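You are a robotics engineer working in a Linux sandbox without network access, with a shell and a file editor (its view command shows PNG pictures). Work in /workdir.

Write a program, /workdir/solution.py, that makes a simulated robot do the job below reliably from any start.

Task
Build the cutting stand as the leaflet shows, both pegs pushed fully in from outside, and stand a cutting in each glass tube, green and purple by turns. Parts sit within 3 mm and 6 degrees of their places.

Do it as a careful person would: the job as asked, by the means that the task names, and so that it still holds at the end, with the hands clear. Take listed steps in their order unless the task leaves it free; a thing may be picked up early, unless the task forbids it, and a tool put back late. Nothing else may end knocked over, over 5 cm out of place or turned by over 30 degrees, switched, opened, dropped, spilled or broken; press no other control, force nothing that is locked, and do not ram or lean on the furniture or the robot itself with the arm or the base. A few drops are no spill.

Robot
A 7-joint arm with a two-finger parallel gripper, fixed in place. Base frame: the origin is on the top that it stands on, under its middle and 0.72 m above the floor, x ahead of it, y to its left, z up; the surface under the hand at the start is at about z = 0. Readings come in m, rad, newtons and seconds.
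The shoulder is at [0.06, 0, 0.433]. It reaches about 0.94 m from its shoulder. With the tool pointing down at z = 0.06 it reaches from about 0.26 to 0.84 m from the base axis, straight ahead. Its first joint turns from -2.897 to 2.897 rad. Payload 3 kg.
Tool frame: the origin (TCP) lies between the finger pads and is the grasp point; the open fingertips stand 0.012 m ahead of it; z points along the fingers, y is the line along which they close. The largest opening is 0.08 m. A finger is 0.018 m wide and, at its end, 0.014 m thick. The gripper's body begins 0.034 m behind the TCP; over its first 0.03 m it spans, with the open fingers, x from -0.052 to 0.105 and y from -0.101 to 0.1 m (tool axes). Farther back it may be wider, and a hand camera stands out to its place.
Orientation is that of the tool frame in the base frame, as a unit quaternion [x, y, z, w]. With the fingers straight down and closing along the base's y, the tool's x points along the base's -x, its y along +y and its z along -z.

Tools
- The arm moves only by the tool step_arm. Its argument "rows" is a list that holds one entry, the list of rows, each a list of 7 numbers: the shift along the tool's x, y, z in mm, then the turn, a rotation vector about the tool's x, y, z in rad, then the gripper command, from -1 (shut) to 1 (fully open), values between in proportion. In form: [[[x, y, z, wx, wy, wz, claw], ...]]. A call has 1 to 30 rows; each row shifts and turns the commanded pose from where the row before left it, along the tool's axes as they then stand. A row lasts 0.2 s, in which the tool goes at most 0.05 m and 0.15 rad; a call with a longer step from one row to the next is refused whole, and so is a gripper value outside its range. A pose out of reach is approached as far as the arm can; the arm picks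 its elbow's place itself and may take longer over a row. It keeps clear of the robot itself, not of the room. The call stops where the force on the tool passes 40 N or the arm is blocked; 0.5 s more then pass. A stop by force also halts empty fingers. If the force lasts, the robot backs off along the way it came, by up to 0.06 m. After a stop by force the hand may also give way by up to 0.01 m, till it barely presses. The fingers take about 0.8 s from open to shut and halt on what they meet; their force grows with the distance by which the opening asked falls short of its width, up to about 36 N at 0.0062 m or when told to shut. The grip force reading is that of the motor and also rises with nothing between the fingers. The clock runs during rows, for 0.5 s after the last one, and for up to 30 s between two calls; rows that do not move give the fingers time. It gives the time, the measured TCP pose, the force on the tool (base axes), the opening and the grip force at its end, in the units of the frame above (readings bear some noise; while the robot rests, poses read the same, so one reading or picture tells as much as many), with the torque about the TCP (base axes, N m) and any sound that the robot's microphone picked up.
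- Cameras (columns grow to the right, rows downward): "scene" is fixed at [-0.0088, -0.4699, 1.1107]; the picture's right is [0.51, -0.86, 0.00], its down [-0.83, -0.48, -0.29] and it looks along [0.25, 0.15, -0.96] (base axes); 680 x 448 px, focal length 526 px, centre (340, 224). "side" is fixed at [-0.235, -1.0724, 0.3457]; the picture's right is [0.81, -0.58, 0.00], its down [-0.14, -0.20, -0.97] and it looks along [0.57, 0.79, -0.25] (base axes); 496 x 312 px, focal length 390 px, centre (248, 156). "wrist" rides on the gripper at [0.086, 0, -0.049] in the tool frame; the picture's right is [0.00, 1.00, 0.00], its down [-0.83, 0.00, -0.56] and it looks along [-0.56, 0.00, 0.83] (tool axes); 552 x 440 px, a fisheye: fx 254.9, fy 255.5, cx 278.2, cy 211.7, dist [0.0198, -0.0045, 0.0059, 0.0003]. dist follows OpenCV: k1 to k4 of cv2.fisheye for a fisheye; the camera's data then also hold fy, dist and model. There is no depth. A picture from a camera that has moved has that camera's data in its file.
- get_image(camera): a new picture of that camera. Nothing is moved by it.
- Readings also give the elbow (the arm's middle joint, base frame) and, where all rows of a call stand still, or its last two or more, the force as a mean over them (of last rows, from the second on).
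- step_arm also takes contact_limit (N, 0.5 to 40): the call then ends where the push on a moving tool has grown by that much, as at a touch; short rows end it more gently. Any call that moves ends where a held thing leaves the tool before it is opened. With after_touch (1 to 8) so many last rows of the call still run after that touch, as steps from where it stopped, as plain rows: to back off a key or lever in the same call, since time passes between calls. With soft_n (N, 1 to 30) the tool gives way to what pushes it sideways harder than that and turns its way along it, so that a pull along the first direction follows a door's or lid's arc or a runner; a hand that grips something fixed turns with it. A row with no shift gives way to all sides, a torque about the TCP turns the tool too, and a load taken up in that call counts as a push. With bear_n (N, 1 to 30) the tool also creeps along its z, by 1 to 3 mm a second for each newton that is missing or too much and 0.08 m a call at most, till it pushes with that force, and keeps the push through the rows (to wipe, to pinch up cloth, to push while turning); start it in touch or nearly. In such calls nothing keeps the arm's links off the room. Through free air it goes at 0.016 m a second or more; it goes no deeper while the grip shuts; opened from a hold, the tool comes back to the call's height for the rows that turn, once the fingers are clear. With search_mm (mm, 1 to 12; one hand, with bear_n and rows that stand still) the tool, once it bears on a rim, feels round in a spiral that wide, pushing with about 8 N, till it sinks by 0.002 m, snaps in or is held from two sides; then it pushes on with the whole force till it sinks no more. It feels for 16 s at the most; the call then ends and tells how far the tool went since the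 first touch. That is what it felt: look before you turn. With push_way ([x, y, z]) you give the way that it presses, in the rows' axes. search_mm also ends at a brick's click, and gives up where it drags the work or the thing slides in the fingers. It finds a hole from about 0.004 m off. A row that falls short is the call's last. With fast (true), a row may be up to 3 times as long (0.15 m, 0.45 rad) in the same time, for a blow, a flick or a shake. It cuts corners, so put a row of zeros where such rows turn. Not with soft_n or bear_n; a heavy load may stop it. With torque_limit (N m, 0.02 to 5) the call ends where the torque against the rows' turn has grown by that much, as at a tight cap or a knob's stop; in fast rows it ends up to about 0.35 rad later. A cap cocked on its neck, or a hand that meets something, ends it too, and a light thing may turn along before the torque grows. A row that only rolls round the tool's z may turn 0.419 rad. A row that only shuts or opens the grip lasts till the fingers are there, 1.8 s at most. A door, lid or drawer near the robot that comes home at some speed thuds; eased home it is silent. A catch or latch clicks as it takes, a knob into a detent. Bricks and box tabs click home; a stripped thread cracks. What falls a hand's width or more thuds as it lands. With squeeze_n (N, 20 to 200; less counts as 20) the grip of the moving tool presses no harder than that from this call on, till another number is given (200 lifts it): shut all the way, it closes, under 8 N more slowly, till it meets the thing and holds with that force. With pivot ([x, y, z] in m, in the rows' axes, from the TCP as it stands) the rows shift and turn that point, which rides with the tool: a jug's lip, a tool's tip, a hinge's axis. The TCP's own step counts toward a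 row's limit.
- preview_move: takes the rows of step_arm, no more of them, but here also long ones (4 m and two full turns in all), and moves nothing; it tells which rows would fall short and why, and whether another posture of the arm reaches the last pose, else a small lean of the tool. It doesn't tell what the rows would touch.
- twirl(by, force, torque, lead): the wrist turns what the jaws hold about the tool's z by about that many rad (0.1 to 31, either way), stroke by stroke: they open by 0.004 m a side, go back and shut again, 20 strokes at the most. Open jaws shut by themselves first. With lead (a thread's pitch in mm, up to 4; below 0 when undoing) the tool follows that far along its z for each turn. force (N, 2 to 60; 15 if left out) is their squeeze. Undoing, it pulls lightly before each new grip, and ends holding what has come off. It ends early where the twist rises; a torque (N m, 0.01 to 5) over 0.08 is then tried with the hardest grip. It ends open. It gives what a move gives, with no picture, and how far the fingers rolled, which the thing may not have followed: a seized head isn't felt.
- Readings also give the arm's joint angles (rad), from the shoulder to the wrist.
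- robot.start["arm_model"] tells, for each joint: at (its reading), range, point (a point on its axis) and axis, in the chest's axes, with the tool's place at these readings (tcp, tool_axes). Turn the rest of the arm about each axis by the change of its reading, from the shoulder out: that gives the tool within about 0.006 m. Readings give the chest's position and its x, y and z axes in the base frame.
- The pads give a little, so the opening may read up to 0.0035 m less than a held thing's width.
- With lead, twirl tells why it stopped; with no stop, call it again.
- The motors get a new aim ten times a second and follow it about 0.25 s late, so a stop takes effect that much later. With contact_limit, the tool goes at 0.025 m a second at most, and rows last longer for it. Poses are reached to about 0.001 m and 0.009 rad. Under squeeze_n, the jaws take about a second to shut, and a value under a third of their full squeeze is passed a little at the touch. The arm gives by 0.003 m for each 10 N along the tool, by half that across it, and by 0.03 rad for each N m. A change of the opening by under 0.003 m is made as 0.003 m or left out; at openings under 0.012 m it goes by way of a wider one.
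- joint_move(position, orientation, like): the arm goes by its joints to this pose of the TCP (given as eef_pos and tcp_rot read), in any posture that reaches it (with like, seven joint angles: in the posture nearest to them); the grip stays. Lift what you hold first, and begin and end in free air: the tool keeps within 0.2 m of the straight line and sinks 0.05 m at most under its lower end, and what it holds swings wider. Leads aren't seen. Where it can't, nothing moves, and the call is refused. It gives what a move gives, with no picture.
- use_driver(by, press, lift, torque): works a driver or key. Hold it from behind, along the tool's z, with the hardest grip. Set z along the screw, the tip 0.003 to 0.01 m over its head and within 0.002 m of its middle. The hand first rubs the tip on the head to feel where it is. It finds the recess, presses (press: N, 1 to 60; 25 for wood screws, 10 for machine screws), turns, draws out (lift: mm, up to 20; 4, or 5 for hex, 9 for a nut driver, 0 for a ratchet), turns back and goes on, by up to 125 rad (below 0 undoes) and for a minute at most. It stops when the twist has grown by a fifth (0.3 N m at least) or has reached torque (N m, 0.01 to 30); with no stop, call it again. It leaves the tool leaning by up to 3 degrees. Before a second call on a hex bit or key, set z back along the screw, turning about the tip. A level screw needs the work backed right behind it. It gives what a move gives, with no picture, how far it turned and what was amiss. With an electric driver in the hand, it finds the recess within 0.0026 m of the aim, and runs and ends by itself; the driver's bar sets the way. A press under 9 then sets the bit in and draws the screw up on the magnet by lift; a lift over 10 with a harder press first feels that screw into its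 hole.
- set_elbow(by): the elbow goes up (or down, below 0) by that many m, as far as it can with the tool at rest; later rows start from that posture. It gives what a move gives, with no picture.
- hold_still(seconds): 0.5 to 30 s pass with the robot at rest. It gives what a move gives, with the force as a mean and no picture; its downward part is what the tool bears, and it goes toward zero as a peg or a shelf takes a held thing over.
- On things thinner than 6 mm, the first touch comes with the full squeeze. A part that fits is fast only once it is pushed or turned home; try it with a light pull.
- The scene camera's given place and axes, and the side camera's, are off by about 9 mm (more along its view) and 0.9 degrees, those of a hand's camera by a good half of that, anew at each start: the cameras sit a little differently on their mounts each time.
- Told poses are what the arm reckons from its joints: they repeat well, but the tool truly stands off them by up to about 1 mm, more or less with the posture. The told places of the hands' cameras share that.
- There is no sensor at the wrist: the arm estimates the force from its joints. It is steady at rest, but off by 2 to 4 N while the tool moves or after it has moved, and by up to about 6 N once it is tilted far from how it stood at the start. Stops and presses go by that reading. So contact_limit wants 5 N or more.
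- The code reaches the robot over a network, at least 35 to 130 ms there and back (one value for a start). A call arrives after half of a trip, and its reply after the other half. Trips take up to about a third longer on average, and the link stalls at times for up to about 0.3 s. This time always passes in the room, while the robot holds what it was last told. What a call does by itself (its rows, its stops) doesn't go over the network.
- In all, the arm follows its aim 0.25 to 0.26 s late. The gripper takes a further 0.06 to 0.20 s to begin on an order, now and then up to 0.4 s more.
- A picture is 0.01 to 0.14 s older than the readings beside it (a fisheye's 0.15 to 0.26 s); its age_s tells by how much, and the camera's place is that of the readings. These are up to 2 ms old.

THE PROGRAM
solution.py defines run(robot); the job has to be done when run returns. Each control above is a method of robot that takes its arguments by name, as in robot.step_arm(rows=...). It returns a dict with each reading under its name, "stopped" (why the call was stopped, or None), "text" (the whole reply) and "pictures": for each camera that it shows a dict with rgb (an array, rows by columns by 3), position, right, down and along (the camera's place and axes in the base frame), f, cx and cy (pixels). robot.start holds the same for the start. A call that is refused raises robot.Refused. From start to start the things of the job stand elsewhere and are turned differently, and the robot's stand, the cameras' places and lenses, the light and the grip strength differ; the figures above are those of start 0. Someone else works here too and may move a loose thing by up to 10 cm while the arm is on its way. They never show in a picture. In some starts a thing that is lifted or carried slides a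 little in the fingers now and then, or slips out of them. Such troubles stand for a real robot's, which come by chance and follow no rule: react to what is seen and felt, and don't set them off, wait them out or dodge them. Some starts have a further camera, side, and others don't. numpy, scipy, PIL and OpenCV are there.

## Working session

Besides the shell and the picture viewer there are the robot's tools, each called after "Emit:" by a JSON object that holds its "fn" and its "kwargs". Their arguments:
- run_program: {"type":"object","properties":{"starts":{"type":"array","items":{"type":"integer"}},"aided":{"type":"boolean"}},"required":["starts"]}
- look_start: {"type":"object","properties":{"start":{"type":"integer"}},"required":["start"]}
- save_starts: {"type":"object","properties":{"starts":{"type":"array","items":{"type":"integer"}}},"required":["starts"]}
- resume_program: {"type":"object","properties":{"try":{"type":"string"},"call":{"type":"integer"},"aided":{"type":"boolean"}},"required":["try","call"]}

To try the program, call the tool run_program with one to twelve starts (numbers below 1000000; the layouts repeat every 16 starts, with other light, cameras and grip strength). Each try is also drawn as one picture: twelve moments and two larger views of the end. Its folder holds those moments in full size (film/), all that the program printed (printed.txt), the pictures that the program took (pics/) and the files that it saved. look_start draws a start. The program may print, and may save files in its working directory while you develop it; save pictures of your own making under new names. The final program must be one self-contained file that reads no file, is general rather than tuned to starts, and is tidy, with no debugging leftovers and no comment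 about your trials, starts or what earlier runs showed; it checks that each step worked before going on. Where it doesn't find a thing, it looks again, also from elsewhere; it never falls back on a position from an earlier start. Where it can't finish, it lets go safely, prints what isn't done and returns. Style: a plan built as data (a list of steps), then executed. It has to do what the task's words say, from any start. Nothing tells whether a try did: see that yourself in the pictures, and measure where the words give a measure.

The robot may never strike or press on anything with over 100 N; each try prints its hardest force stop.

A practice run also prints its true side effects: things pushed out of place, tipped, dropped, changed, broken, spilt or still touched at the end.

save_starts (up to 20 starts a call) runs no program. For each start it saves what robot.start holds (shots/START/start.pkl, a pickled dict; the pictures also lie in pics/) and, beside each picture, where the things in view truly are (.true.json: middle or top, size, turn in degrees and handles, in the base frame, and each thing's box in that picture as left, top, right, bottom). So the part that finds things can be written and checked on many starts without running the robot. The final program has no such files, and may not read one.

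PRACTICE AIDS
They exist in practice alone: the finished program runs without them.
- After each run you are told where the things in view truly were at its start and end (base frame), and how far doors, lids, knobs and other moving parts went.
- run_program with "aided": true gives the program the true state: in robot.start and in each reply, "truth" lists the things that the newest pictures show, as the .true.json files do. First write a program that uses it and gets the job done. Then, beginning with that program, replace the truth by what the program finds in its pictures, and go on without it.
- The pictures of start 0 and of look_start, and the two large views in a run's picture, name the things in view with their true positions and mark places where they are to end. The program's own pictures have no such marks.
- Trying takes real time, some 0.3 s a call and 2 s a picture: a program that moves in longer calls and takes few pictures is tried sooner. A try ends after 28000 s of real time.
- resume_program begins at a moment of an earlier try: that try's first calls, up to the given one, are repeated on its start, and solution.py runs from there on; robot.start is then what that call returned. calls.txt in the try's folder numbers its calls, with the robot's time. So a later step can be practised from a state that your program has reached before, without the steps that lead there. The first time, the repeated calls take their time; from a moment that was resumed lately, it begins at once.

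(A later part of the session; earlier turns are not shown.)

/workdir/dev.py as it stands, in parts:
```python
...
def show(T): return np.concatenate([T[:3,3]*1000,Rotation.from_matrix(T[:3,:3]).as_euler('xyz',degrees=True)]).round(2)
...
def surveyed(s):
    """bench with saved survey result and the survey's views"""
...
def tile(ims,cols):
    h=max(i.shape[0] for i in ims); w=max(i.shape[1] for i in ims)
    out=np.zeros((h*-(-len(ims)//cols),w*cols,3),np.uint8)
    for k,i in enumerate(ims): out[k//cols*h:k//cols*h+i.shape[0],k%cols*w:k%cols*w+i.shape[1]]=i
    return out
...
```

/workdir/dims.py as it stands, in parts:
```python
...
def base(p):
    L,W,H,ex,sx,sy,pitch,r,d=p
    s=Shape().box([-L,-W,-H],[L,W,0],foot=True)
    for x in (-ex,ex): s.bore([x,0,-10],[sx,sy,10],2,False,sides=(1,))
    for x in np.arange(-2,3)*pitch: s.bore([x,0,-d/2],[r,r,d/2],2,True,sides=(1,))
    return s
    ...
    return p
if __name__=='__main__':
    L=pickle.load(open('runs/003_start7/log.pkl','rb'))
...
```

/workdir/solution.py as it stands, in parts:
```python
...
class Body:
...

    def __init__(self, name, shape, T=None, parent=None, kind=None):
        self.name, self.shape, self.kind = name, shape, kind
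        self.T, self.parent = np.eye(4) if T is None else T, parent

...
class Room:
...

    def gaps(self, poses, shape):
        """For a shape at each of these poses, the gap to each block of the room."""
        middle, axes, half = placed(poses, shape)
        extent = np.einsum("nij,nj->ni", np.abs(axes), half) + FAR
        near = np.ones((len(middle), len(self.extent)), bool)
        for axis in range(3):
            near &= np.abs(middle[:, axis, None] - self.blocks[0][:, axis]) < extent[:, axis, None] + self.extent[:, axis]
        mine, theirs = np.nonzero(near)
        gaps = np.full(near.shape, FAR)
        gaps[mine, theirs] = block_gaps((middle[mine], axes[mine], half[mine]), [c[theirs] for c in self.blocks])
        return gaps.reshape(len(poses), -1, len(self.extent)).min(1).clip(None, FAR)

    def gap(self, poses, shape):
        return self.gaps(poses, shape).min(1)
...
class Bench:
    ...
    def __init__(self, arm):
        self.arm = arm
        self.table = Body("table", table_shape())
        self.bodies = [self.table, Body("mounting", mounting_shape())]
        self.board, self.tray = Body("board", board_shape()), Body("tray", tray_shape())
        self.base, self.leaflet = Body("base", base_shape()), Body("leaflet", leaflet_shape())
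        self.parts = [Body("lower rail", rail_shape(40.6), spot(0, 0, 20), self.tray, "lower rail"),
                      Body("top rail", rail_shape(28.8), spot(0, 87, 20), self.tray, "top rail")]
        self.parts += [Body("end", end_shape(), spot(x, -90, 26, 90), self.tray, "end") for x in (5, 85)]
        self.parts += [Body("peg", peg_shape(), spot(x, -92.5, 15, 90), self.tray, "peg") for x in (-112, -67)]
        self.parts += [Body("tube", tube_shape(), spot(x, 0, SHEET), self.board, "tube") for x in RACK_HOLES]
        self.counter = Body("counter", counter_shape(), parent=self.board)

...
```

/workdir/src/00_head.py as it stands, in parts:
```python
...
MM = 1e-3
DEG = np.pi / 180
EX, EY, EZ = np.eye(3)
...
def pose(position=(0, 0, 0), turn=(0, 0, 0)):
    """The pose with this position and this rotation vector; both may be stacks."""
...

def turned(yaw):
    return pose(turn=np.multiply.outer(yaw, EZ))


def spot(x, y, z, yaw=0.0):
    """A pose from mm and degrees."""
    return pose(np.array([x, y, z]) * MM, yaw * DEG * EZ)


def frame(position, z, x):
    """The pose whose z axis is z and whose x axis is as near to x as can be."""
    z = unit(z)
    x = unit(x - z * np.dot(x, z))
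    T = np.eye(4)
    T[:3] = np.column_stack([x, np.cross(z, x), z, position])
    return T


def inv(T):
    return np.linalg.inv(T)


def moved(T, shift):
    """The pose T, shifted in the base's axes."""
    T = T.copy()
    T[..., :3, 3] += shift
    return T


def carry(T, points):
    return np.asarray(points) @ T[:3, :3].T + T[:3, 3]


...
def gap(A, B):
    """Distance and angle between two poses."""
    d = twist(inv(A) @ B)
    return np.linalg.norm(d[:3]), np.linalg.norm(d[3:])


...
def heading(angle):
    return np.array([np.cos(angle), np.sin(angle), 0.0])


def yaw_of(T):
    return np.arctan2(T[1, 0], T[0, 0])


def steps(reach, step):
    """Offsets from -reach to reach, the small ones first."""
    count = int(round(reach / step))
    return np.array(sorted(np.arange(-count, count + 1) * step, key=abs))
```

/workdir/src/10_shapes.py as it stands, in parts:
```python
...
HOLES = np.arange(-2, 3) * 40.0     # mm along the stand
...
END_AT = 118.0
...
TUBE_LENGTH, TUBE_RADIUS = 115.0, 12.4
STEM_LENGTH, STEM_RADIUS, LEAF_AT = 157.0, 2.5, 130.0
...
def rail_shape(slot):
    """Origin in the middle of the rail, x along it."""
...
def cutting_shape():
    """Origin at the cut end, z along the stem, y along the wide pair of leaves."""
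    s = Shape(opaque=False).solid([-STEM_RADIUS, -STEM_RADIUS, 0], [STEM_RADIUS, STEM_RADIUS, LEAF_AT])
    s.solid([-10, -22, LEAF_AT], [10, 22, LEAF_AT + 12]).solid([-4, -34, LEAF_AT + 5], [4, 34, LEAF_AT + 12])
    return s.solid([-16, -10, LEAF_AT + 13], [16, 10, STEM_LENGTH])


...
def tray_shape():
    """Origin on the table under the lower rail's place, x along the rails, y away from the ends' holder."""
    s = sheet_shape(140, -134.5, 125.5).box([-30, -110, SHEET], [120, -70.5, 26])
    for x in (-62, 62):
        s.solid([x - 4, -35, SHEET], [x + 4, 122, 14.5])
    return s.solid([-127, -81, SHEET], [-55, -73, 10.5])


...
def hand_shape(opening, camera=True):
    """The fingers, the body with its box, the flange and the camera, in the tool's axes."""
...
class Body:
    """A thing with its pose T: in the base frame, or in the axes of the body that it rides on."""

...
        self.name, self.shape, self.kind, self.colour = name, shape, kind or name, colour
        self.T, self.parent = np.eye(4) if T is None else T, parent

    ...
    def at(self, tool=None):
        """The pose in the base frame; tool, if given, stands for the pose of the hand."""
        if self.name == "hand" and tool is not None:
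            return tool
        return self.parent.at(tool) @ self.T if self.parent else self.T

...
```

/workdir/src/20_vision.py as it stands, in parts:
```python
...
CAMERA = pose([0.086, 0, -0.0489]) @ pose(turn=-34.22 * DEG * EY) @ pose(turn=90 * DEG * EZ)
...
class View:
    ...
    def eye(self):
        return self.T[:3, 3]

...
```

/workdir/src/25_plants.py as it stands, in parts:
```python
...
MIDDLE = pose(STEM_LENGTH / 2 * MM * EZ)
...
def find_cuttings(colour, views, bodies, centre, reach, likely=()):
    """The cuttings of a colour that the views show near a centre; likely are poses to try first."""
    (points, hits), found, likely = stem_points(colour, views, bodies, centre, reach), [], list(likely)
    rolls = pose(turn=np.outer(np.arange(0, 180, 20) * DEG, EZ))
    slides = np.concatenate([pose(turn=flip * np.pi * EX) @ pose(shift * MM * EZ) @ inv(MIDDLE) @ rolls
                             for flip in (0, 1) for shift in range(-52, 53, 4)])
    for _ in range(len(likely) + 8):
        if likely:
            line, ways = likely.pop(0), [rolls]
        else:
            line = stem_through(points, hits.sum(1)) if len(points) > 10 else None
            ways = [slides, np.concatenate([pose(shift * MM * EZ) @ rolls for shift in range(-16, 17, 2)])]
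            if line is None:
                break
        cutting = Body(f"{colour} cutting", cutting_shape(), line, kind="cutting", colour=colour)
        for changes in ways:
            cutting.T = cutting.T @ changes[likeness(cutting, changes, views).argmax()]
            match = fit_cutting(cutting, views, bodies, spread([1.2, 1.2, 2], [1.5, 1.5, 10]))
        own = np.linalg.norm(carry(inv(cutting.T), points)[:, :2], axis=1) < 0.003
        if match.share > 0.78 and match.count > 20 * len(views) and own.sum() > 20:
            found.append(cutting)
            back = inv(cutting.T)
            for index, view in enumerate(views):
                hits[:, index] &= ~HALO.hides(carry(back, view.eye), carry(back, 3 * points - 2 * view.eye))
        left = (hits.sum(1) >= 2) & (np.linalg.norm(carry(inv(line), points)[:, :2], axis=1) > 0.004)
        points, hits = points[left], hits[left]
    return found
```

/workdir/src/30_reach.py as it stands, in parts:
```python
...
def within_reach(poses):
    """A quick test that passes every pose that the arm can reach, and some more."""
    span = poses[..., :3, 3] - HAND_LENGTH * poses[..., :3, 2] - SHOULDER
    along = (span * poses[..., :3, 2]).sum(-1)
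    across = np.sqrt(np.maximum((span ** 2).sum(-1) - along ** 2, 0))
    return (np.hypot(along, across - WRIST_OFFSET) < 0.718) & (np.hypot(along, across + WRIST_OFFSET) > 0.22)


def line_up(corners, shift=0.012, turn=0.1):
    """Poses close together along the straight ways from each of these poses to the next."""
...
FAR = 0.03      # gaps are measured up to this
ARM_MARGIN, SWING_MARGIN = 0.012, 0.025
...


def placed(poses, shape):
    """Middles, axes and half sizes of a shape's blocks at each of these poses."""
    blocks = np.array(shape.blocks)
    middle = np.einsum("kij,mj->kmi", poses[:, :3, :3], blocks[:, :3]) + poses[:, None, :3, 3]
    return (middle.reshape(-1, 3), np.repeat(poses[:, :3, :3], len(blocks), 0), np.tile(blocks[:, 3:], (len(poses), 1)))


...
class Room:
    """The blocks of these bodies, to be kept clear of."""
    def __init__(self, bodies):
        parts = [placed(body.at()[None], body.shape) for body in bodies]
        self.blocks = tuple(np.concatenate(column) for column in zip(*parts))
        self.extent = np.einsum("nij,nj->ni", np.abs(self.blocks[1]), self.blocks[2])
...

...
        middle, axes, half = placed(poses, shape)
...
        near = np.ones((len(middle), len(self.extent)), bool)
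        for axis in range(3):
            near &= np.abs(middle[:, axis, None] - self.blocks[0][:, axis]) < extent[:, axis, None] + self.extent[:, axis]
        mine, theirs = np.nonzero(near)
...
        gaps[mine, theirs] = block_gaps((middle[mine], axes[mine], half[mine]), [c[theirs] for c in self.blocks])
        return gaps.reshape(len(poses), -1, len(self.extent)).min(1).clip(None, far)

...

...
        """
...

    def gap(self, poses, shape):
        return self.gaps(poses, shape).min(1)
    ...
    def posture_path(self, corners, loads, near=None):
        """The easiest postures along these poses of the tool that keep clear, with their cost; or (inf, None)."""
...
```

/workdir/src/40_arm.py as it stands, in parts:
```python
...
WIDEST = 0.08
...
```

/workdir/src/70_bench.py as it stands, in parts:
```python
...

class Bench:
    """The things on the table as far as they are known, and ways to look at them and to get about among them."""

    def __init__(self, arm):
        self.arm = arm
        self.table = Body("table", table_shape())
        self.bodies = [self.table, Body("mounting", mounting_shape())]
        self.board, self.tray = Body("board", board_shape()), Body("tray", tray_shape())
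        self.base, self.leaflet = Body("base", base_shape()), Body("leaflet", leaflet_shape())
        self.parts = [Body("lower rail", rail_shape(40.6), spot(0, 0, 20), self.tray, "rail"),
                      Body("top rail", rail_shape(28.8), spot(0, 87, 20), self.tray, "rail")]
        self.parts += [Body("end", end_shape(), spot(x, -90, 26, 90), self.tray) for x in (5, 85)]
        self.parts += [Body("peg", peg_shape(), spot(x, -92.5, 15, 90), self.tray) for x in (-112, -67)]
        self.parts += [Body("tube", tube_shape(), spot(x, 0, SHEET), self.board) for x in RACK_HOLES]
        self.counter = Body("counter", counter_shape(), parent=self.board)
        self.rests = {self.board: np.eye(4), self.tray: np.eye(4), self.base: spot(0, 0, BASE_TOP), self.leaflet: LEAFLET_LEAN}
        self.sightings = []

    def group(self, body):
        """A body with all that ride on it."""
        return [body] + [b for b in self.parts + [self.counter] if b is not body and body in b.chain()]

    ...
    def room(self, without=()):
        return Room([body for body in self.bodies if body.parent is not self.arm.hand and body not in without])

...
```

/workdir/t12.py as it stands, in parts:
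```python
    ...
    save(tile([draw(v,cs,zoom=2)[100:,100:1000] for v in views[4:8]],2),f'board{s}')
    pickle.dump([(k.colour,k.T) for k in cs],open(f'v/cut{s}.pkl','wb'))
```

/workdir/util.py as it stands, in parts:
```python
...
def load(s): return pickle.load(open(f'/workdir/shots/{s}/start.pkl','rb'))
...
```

```bash
cd /workdir && python - <<'E'
p='/workdir/src/30_reach.py'
s=open(p).read()
s=s.replace('''ARM_MARGIN, SWING_MARGIN = 0.012, 0.025
''','''ARM_MARGIN, SWING_MARGIN = 0.012, 0.025
LEAST_GAP = {"mounting": 3.0, "leaflet": 4.0, "counter": 8.0, "cutting": -9.0}     # mm; leaves may be brushed
''')
s=s.replace('''        self.extent = np.einsum("nij,nj->ni", np.abs(self.blocks[1]), self.blocks[2])
''','''        self.extent = np.einsum("nij,nj->ni", np.abs(self.blocks[1]), self.blocks[2])
        self.least = np.array([LEAST_GAP.get(body.kind, 0.7) * MM for body in bodies for _ in body.shape.blocks])
''')
s=s.replace('''    def gaps(self, poses, shape):
        """For a shape at each of these poses, the gap to each block of the room."""
        middle, axes, half = placed(poses, shape)
        extent = np.einsum("nij,nj->ni", np.abs(axes), half) + FAR
''','''    def gaps(self, poses, shape, far=FAR):
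        """For a shape at each of these poses, the gap to each block of the room, up to far."""
        middle, axes, half = placed(poses, shape)
        extent = np.einsum("nij,nj->ni", np.abs(axes), half) + far
''')
s=s.replace('''        gaps = np.full(near.shape, FAR)
''','''        gaps = np.full(near.shape, far)
''')
s=s.replace('''.min(1).clip(None, FAR)

''','''.min(1).clip(None, far)

    def tightness(self, poses, shape, exempt=None):
        """A cost for each pose that grows as the shape comes near to blocks, and is infinite where it's too near.

        exempt gives for each block a gap that is accepted as it is.
        """
        chunks = np.array_split(poses, len(poses) // 800 + 1)
        gaps = np.concatenate([self.gaps(chunk, shape, 0.016) for chunk in chunks if len(chunk)] or [self.least[None][:0]])
        if exempt is not None:
            gaps[gaps >= exempt] = FAR
        cost = np.where(self.least < 0, 0.25 * (1 - gaps / 0.004).clip(0) ** 2, (1 - (gaps - self.least) / 0.007).clip(0) ** 2)
        return np.where((gaps < self.least).any(1), np.inf, cost.sum(1))

''')
open(p,'w').write(s)
p='/workdir/src/10_shapes.py'
s=open(p).read()
s=s.replace('''        self.name, self.shape, self.kind = name, shape, kind
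''','''        self.name, self.shape, self.kind = name, shape, kind or name
''')
s=s.replace('''    def __init__(self, name, shape, T=None, parent=None, kind=None):
''','''    def __init__(self, name, shape, T=None, parent=None, kind=None, colour=None):
''').replace('''self.shape, self.kind = name, shape, kind or name
''','''self.shape, self.kind, self.colour = name, shape, kind or name, colour
''')
open(p,'w').write(s)
p='/workdir/src/25_plants.py'
s=open(p).read()
s=s.replace('''line, kind="cutting")
        cutting.colour = colour
''','''line, kind="cutting", colour=colour)
''').replace("match.count > 40 and own.sum() > 10","match.count > 20 * len(views) and own.sum() > 20")
s=s.replace('''        print("   ", colour, len(points), match, own.sum(), (carry(cutting.T, MIDDLE[:3, 3]) * 1e3).round(), cutting in found)
''','')
open(p,'w').write(s)
p='/workdir/src/70_bench.py'
s=open(p).read()
s=s.replace(''', self.tray, "lower rail")''',''', self.tray, "rail")''').replace(''', self.tray, "top rail")''',''', self.tray, "rail")''')
s=s.replace(''', self.tray, "end")''',''', self.tray)''').replace(''', self.tray, "peg")''',''', self.tray)''').replace(''', self.board, "tube")''',''', self.board)''')
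open(p,'w').write(s)
E
cat > src/50_plan.py <<'E'


# ---------------------------------------------------------------- ways to take a part and to put it

Grip = collections.namedtuple("Grip", "T width cost")           # the tool's pose in the part's axes
Take = collections.namedtuple("Take", "part grip approach lift q cost")
Put = collections.namedtuple("Put", "goal way retreat q cost")
Seat = collections.namedtuple("Seat", "goals way")              # goals(grip) gives the part's poses and their costs
SPARE = {"end": 16, "rail": 12, "peg": 12, "tube": 14, "cutting": 14}      # mm by which the jaws open past the width


def grips_at(point, closing, tilt, width, cost, depth=0.0):
    """The two grips, one each way round, that point down the part's z and then lean about the closing direction."""
    T = frame(np.array(point) * MM, -EZ, np.cross(closing, -EZ)) @ pose(turn=tilt * DEG * EY) @ pose(-depth * MM * EZ)
    return [Grip(T, width * MM, cost), Grip(T @ turned(np.pi), width * MM, cost)]


def fingertip(tilt):
    """How far the fingers' lowest corner lies under the TCP, in mm, when the tool leans by so many degrees."""
    return 12 * np.cos(tilt * DEG) + 9.5 * abs(np.sin(tilt * DEG))


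@functools.lru_cache(None)
def grips(kind):
    """All the grips that are worth trying on a kind of part."""
    found = []
    if kind == "end":
        for tilt in steps(90, 15):
            found += grips_at((0, 0, 86), EX, tilt, 11.8, 0) + grips_at((0, 0, 86), EY, tilt, 28, 0.8)
            found += grips_at((0, 0, 86), EY, tilt, 28, 1.2, depth=7)
    elif kind == "rail":
        for x, tilt, above in itertools.product(steps(96, 8), steps(50, 10), (-8.5, -3.5)):
            for grip in grips_at((x, 0, above + fingertip(tilt)), EY, tilt, 56, (x / 55) ** 2 + 1.5 * (above > -5)):
                slots = carry(inv(grip.T @ CAMERA), np.outer([-END_AT, END_AT], EX) * MM)
                in_sight = (np.arctan2(slots[:, 1], slots[:, 2]) / DEG + 12).clip(-99, 99)
                found.append(grip._replace(cost=grip.cost + 1.2 * (np.abs(in_sight).min() > 27)))
    elif kind == "peg":
        for tilt, back in itertools.product(steps(60, 15), (0, 3)):
            x = -2 - back - fingertip(90 - abs(tilt)) * (tilt <= 0) - 12 * (tilt > 0)
            found += grips_at((x, 0, fingertip(tilt) - 5.2), EY, tilt, 14, 0.1 * back)
        for tilt in steps(75, 15):
            found += grips_at((4, 0, fingertip(tilt) - 5.2), EX, tilt, 39.5, 1)
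    elif kind == "tube":
        for yaw, tilt in itertools.product(range(0, 180, 15), steps(90, 15)):
            found += grips_at((0, 0, TUBE_LENGTH - 13), heading(yaw * DEG), tilt, 2 * TUBE_RADIUS, 0)
    else:
        for yaw, tilt, height, depth in itertools.product(range(0, 360, 15), (45, 60, 75, 90, 105), (116, 107, 96, 82), (4, 8)):
            found += grips_at((0, 0, height), heading(yaw * DEG), tilt, 2 * STEM_RADIUS, (116 - height) / 40 + 0.1 * (depth - 4), depth)
    return found


def open_hand(kind, grip):
    return hand_shape(round(min(grip.width + SPARE[kind] * MM, WIDEST), 3))


def shifted(T, shifts):
    return [moved(T, shift) for shift in shifts]


class Planner:
    """Finds how a part can be taken from where it is and put at a seat, with the bench as it stands."""

    def __init__(self, bench, part):
        self.bench, self.part = bench, part
        self.room = bench.room([part])
        self.outside = bench.room([part] + bench.group(bench.base))

    def hand_tightness(self, room, tools, options):
        """For tool poses, each with its grip, how tight it is for the open hand, and how far from upright."""
        cost = np.where(within_reach(tools), 0.35 * np.arccos(-tools[:, 2, 2].clip(-1, 1)) ** 2, np.inf)
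        widths = np.array([grip.width for grip in options])
        for index in np.unique(widths, return_index=True)[1]:
            some = (widths == widths[index]) & np.isfinite(cost)
            cost[some] += room.tightness(tools[some], open_hand(self.part.kind, options[index]))
        return cost

    def lifts(self):
        """Ways, as shifts, by which the part itself gets free: straight up, or a little up, aside and up."""
        T, shape = self.part.at(), self.part.shape
        resting = self.room.gaps(T[None], shape)[0] - 1.5 * MM
        free = next((h for h in (0.012, 0.026, 0.048, 0.06) if self.room.gap(moved(T, h * EZ)[None], shape)[0] > 0.003), 0.06)
        ways = [[free * EZ, (free + 0.05) * EZ]]
        ways += [[free * EZ, free * EZ + far * heading(angle * DEG), (free + 0.09) * EZ + far * heading(angle * DEG)]
                 for far in (0.03, 0.06, 0.11) for angle in np.arange(0, 360, 45) + yaw_of(T) / DEG]
        found = []
        for way in ways:
            first = self.room.tightness(line_up(shifted(T, [0 * EZ, way[0]]), 0.004), shape, resting).max()
            rest = self.room.tightness(line_up(shifted(T, way + [way[-1] + 0.03 * EZ]), 0.008)[1:], shape).max()
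            found.append((first + rest + (len(way) > 2) * (1 + 5 * np.linalg.norm(way[1][:2])), way))
        return sorted((entry for entry in found if np.isfinite(entry[0])), key=lambda entry: entry[0])

    def take(self, grip, lifts):
        """How to come at the part with a grip and to lift it; None where that can't be done."""
        tool, hand = self.part.at() @ grip.T, open_hand(self.part.kind, grip)
        own = Room([self.part])
        for extra, lift in lifts:
            tight = self.room.tightness(line_up(shifted(tool, [0 * EZ] + lift), 0.008), hand_shape(grip.width))
            if not np.isfinite(tight.max()):
                continue
            for approach in ([-0.06 * tool[:3, 2]], [0.06 * EZ], [-0.025 * tool[:3, 2], 0.06 * EZ - 0.025 * tool[:3, 2]], lift):
                poses = line_up(shifted(tool, [0 * EZ] + approach), 0.006)
                cost = extra + tight[2:].max() + self.room.tightness(poses, hand)[2:].max()
                if np.isfinite(cost) and own.gap(poses, hand).min() > -MM and self.room.gap(poses[-1:], hand)[0] > 0.008:
                    effort, q = self.room.posture_path(shifted(tool, approach[::-1] + [0 * EZ] + lift), [(hand, np.eye(4))])
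                    return None if q is None else Take(self.part, grip, approach[::-1], lift, q[0], cost + effort)
        return None

    def put(self, grip, goal, way):
        """How to bring the part to a goal along a way of shifts, and to leave it there; None where that can't be done."""
        tool, hand = goal @ grip.T, open_hand(self.part.kind, grip)
        loads = [(hand_shape(grip.width), np.eye(4)), (self.part.shape, inv(grip.T))]
        poses = line_up(shifted(tool, way + [0 * EZ]), 0.008)
        cost = self.room.tightness(poses, loads[0][0]).max()
        cost += self.outside.tightness(poses @ loads[1][1], self.part.shape, self.outside.gaps(goal[None], self.part.shape)[0].clip(0) - 2 * MM).max()
        own = Room([Body("placed", self.part.shape, goal)])
        for retreat in ([-0.06 * tool[:3, 2]], [0.06 * EZ], [-0.03 * tool[:3, 2], 0.06 * EZ - 0.03 * tool[:3, 2]]):
            poses = line_up(shifted(tool, [0 * EZ] + retreat), 0.006)
            total = cost + self.room.tightness(poses, hand)[2:].max()
            if np.isfinite(total) and own.gap(poses, hand).min() > -MM and self.room.gap(poses[-1:], hand)[0] > 0.005:
                effort, q = self.room.posture_path(shifted(tool, way + [0 * EZ] + retreat), loads)
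                return None if q is None else Put(goal, way, retreat, q[0], total + effort)
        return None

    def goals(self, options, seat):
        """Every pair of a grip and a goal at which the hand has room, as (cost, index of the grip, goal)."""
        entries = [(cost, index, goal) for index, grip in enumerate(options) for goal, cost in zip(*seat.goals(grip))]
        costs, indices, goals = (np.array(column) for column in zip(*entries))
        tools = goals @ np.array([grip.T for grip in options])[indices]
        costs = costs + self.hand_tightness(self.room, tools, [options[index] for index in indices])
        return [entry for entry in zip(costs, indices, goals) if np.isfinite(entry[0])]

    def best_put(self, grip, seat):
        best = None
        for cost, _, goal in sorted(self.goals([grip], seat), key=lambda entry: entry[0]):
            if best and cost > best.cost:
                break
            put = self.put(grip, goal, seat.way)
            if put and (not best or cost + put.cost < best.cost):
                best = put._replace(cost=cost + put.cost)
        return best

    def best_take(self, seat):
        """The best way to take the part such that it can then be put at the seat; None if there is none."""
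        options, lifts = grips(self.part.kind), self.lifts()
        tools = self.part.at() @ np.array([grip.T for grip in options])
        costs = np.array([grip.cost for grip in options]) + self.hand_tightness(self.room, tools, options)
        order = [index for index in np.argsort(costs) if np.isfinite(costs[index])]
        order = [index for index in order if own_fit(self.part.kind)[index]]
        takes, puts, best, tried = {}, {}, None, 0
        for batch in np.array_split(order, len(order) // 120 + 1) if order and lifts else ():
            if best:
                break
            pairs = [(costs[batch[k]] + cost, batch[k], goal) for cost, k, goal in self.goals([options[i] for i in batch], seat)]
            for cost, index, goal in sorted(pairs, key=lambda entry: entry[0]):
                if best and (cost > best.cost - 0.5 or tried > 60):
                    break
                key = np.round(goal @ options[index].T, 3).tobytes()
                if takes.get(index, True) is None or puts.get(key, True) is None:
                    continue
                tried += bool(best)
                if index not in takes:
                    takes[index] = self.take(options[index], lifts)
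                if takes[index] and key not in puts:
                    puts[key] = self.put(options[index], goal, seat.way)
                if takes[index] and puts[key] and (not best or cost + takes[index].cost + puts[key].cost < best.cost):
                    best = takes[index]._replace(cost=cost + takes[index].cost + puts[key].cost)
        return best


@functools.lru_cache(None)
def own_fit(kind):
    """For each grip on a kind of part, whether the open hand has room on the part itself."""
    shape = {"end": end_shape, "peg": peg_shape, "tube": tube_shape, "cutting": cutting_shape}.get(kind, lambda: rail_shape(30))()
    own = Room([Body("own", shape)])
    return [own.gap(grip.T[None], open_hand(kind, grip))[0] > 0 for grip in grips(kind)]
E
grep -n "turned\|def spot" src/70_bench.py | head -3
python - <<'E'
p='/workdir/src/70_bench.py'
s=open(p).read()
a=s.index("def turned"); b=s.index("class Bench")
chunk=s[a:b]; s=s[:a]+s[b:]
open(p,'w').write(s)
p='/workdir/src/00_head.py'
s=open(p).read()
s=s.replace("def frame(",chunk+"def frame(")
open(p,'w').write(s)
E
cat > src/80_job.py <<'E'


# ---------------------------------------------------------------- the job

Step = collections.namedtuple("Step", "task part place way")
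UP = lambda *heights: [np.array([0, 0, height]) * MM for height in heights]
E
cat > t14.py <<'E'
from dev import *
def seat_for(b,kind,T,way):
    B=b.base.T
    def goals(grip):
        if kind in('end','rail'): return B@T@turned(np.array([0,np.pi])),np.zeros(2)
        if kind=='peg': return B@T@pose(turn=np.outer(np.arange(4)*np.pi/2,EX)),np.zeros(4)
        yaws=np.arange(24)*15*DEG
        if kind=='tube': return B@T@turned(yaws),np.zeros(24)
        low=grip.T[2,3]/MM-fingertip(np.degrees(np.arccos(-grip.T[2,2])))
        up=max(0,117-low)
        ups=np.repeat([up,up+25],24); yaws=np.tile(yaws,2)
        return B@T@pose(np.outer(ups*MM,EZ),np.outer(yaws,EZ)),ups/40+1.5*np.sin(yaws)**2
    return Seat(goals,[B[:3,:3]@w for w in way])
V=lambda *a:[np.array(x)*MM for x in a]
STEPS=[('end',spot(x,0,0),V((0,0,50))) for x in (118,-118)]+[('lower rail',spot(0,0,29),V((0,0,105))),('top rail',spot(0,0,71),V((0,0,63)))]
STEPS+=[('peg',spot(s*123.9,0,84.3,90+90*s),V((s*34,0,35),(s*34,0,0))) for s in (1,-1)]
STEPS+=[('tube',spot(x,0,-3),V((0,0,105))) for x in HOLES]
STEPS+=[(c+' cutting',spot(x,0,-1),V((0,0,125))) for x,c in zip(HOLES,['green','purple']*3)]
def setup(s):
    b,views=surveyed(s)
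    if (b.base.T[:2,0]@b.base.T[:2,3])<0: b.base.T=b.base.T@turned(np.pi)
    for col,T in pickle.load(open(f'v/cut{s}.pkl','rb'))[:]:
        if sum(p.colour==col for p in b.parts)<(3 if col=='green' else 2):
            k=Body(col+' cutting',cutting_shape(),T,kind='cutting',colour=col); b.parts.append(k); b.bodies.append(k)
    return b
if __name__=='__main__':
  for s in map(int,sys.argv[1:]):
    b=setup(s); print('start',s)
    for name,T,way in STEPS:
        t=time.time(); loose=[p for p in b.parts if p.name==name and p.parent is not b.base]
        seat=seat_for(b,loose[0].kind,T,way)
        res=[Planner(b,p).best_take(seat) for p in loose[:1 if name=='tube' else 3]]
        ok=[r for r in res if r]
        if not ok: print('  ',name,'NONE',round(time.time()-t,1)); p=loose[0]; p.parent=b.base; p.T=T; continue
        r=min(ok,key=lambda r:r.cost); p=r.part; put=Planner(b,p).best_put(r.grip,seat)
        tl=lambda X:round(np.degrees(np.arccos(-X[2,2])))
        print('  ',name,[round(x.cost,1) if x else None for x in res],'grip',(r.grip.T[:3,3]*1e3).round(),round(r.grip.width*1e3),'tilt',tl(p.at()@r.grip.T),tl(put.goal@r.grip.T),'cam',(put.goal@r.grip.T)[2,0].round(1),'lift',len(r.lift),'put',round(put.cost,1),show(inv(b.base.T)@put.goal)[[2,5]],round(time.time()-t,1),'s',flush=True)
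        p.parent=b.base; p.put(put.goal)
        if p.kind=='cutting': p.T[2,3]=-.001
E
timeout 560 python t14.py 4
```

```text
10:def turned(yaw):
14:def spot(x, y, z, yaw=0.0):
76:        tools = cameras @ turned(roll) @ inv(CAMERA)
start 4
   end [np.float64(0.5), None] grip [ 0.  0. 86.] 12 tilt 30 30 cam 0.5 lift 2 put 0.1 [  0. 180.] 0.2 s
   end [np.float64(0.9)] grip [ 0.  0. 86.] 12 tilt 45 45 cam 0.7 lift 2 put 0.2 [  0. 180.] 0.1 s
   lower rail [np.float64(2.4)] grip [24.  0.  7.] 56 tilt 30 30 cam 0.5 lift 3 put 0.1 [ 29. 180.] 0.5 s
   top rail [np.float64(1.8)] grip [8. 0. 7.] 56 tilt 30 30 cam 0.5 lift 3 put 0.1 [ 71. 180.] 0.3 s
   peg [np.float64(3.1), np.float64(3.9)] grip [-14.   0.   7.] 14 tilt 0 0 cam 0.0 lift 2 put 1.8 [ 84.3 180. ] 0.2 s
   peg [np.float64(4.2)] grip [-14.   0.   7.] 14 tilt 0 0 cam -0.0 lift 2 put 2.2 [84.3 -0. ] 0.1 s
   tube [np.float64(0.0)] grip [  0.   0. 102.] 25 tilt 0 0 cam 0.0 lift 2 put 0.0 [ -3. -45.] 0.2 s
   tube [np.float64(0.1)] grip [  0.   0. 102.] 25 tilt 0 0 cam 0.0 lift 2 put 0.0 [ -3. -15.] 0.2 s
   tube [np.float64(0.0)] grip [  0.   0. 102.] 25 tilt 0 0 cam 0.0 lift 2 put 0.0 [  -3. -165.] 0.1 s
   tube [np.float64(0.4)] grip [  0.   0. 102.] 25 tilt 0 0 cam 0.0 lift 2 put 0.0 [-3. 15.] 0.2 s
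   tube [np.float64(0.3)] grip [  0.   0. 102.] 25 tilt 30 30 cam -0.5 lift 2 put 0.2 [ -3. 150.] 0.3 s
   green cutting [np.float64(2.8), None, None] grip [ -3.  -2. 109.] 5 tilt 60 60 cam 0.9 lift 2 put 1.6 [21.23 -0.  ] 4.0 s
   purple cutting NONE 0.5
   green cutting [np.float64(2.7), np.float64(5.6)] grip [ -3.  -2. 109.] 5 tilt 61 60 cam 0.9 lift 2 put 1.7 [ 46.23 180.  ] 0.5 s
   purple cutting NONE 0.3
   green cutting [np.float64(5.9)] grip [ 2.  8. 82.] 5 tilt 41 90 cam 1.0 lift 2 put 3.0 [ 68.5 -15. ] 0.4 s
```

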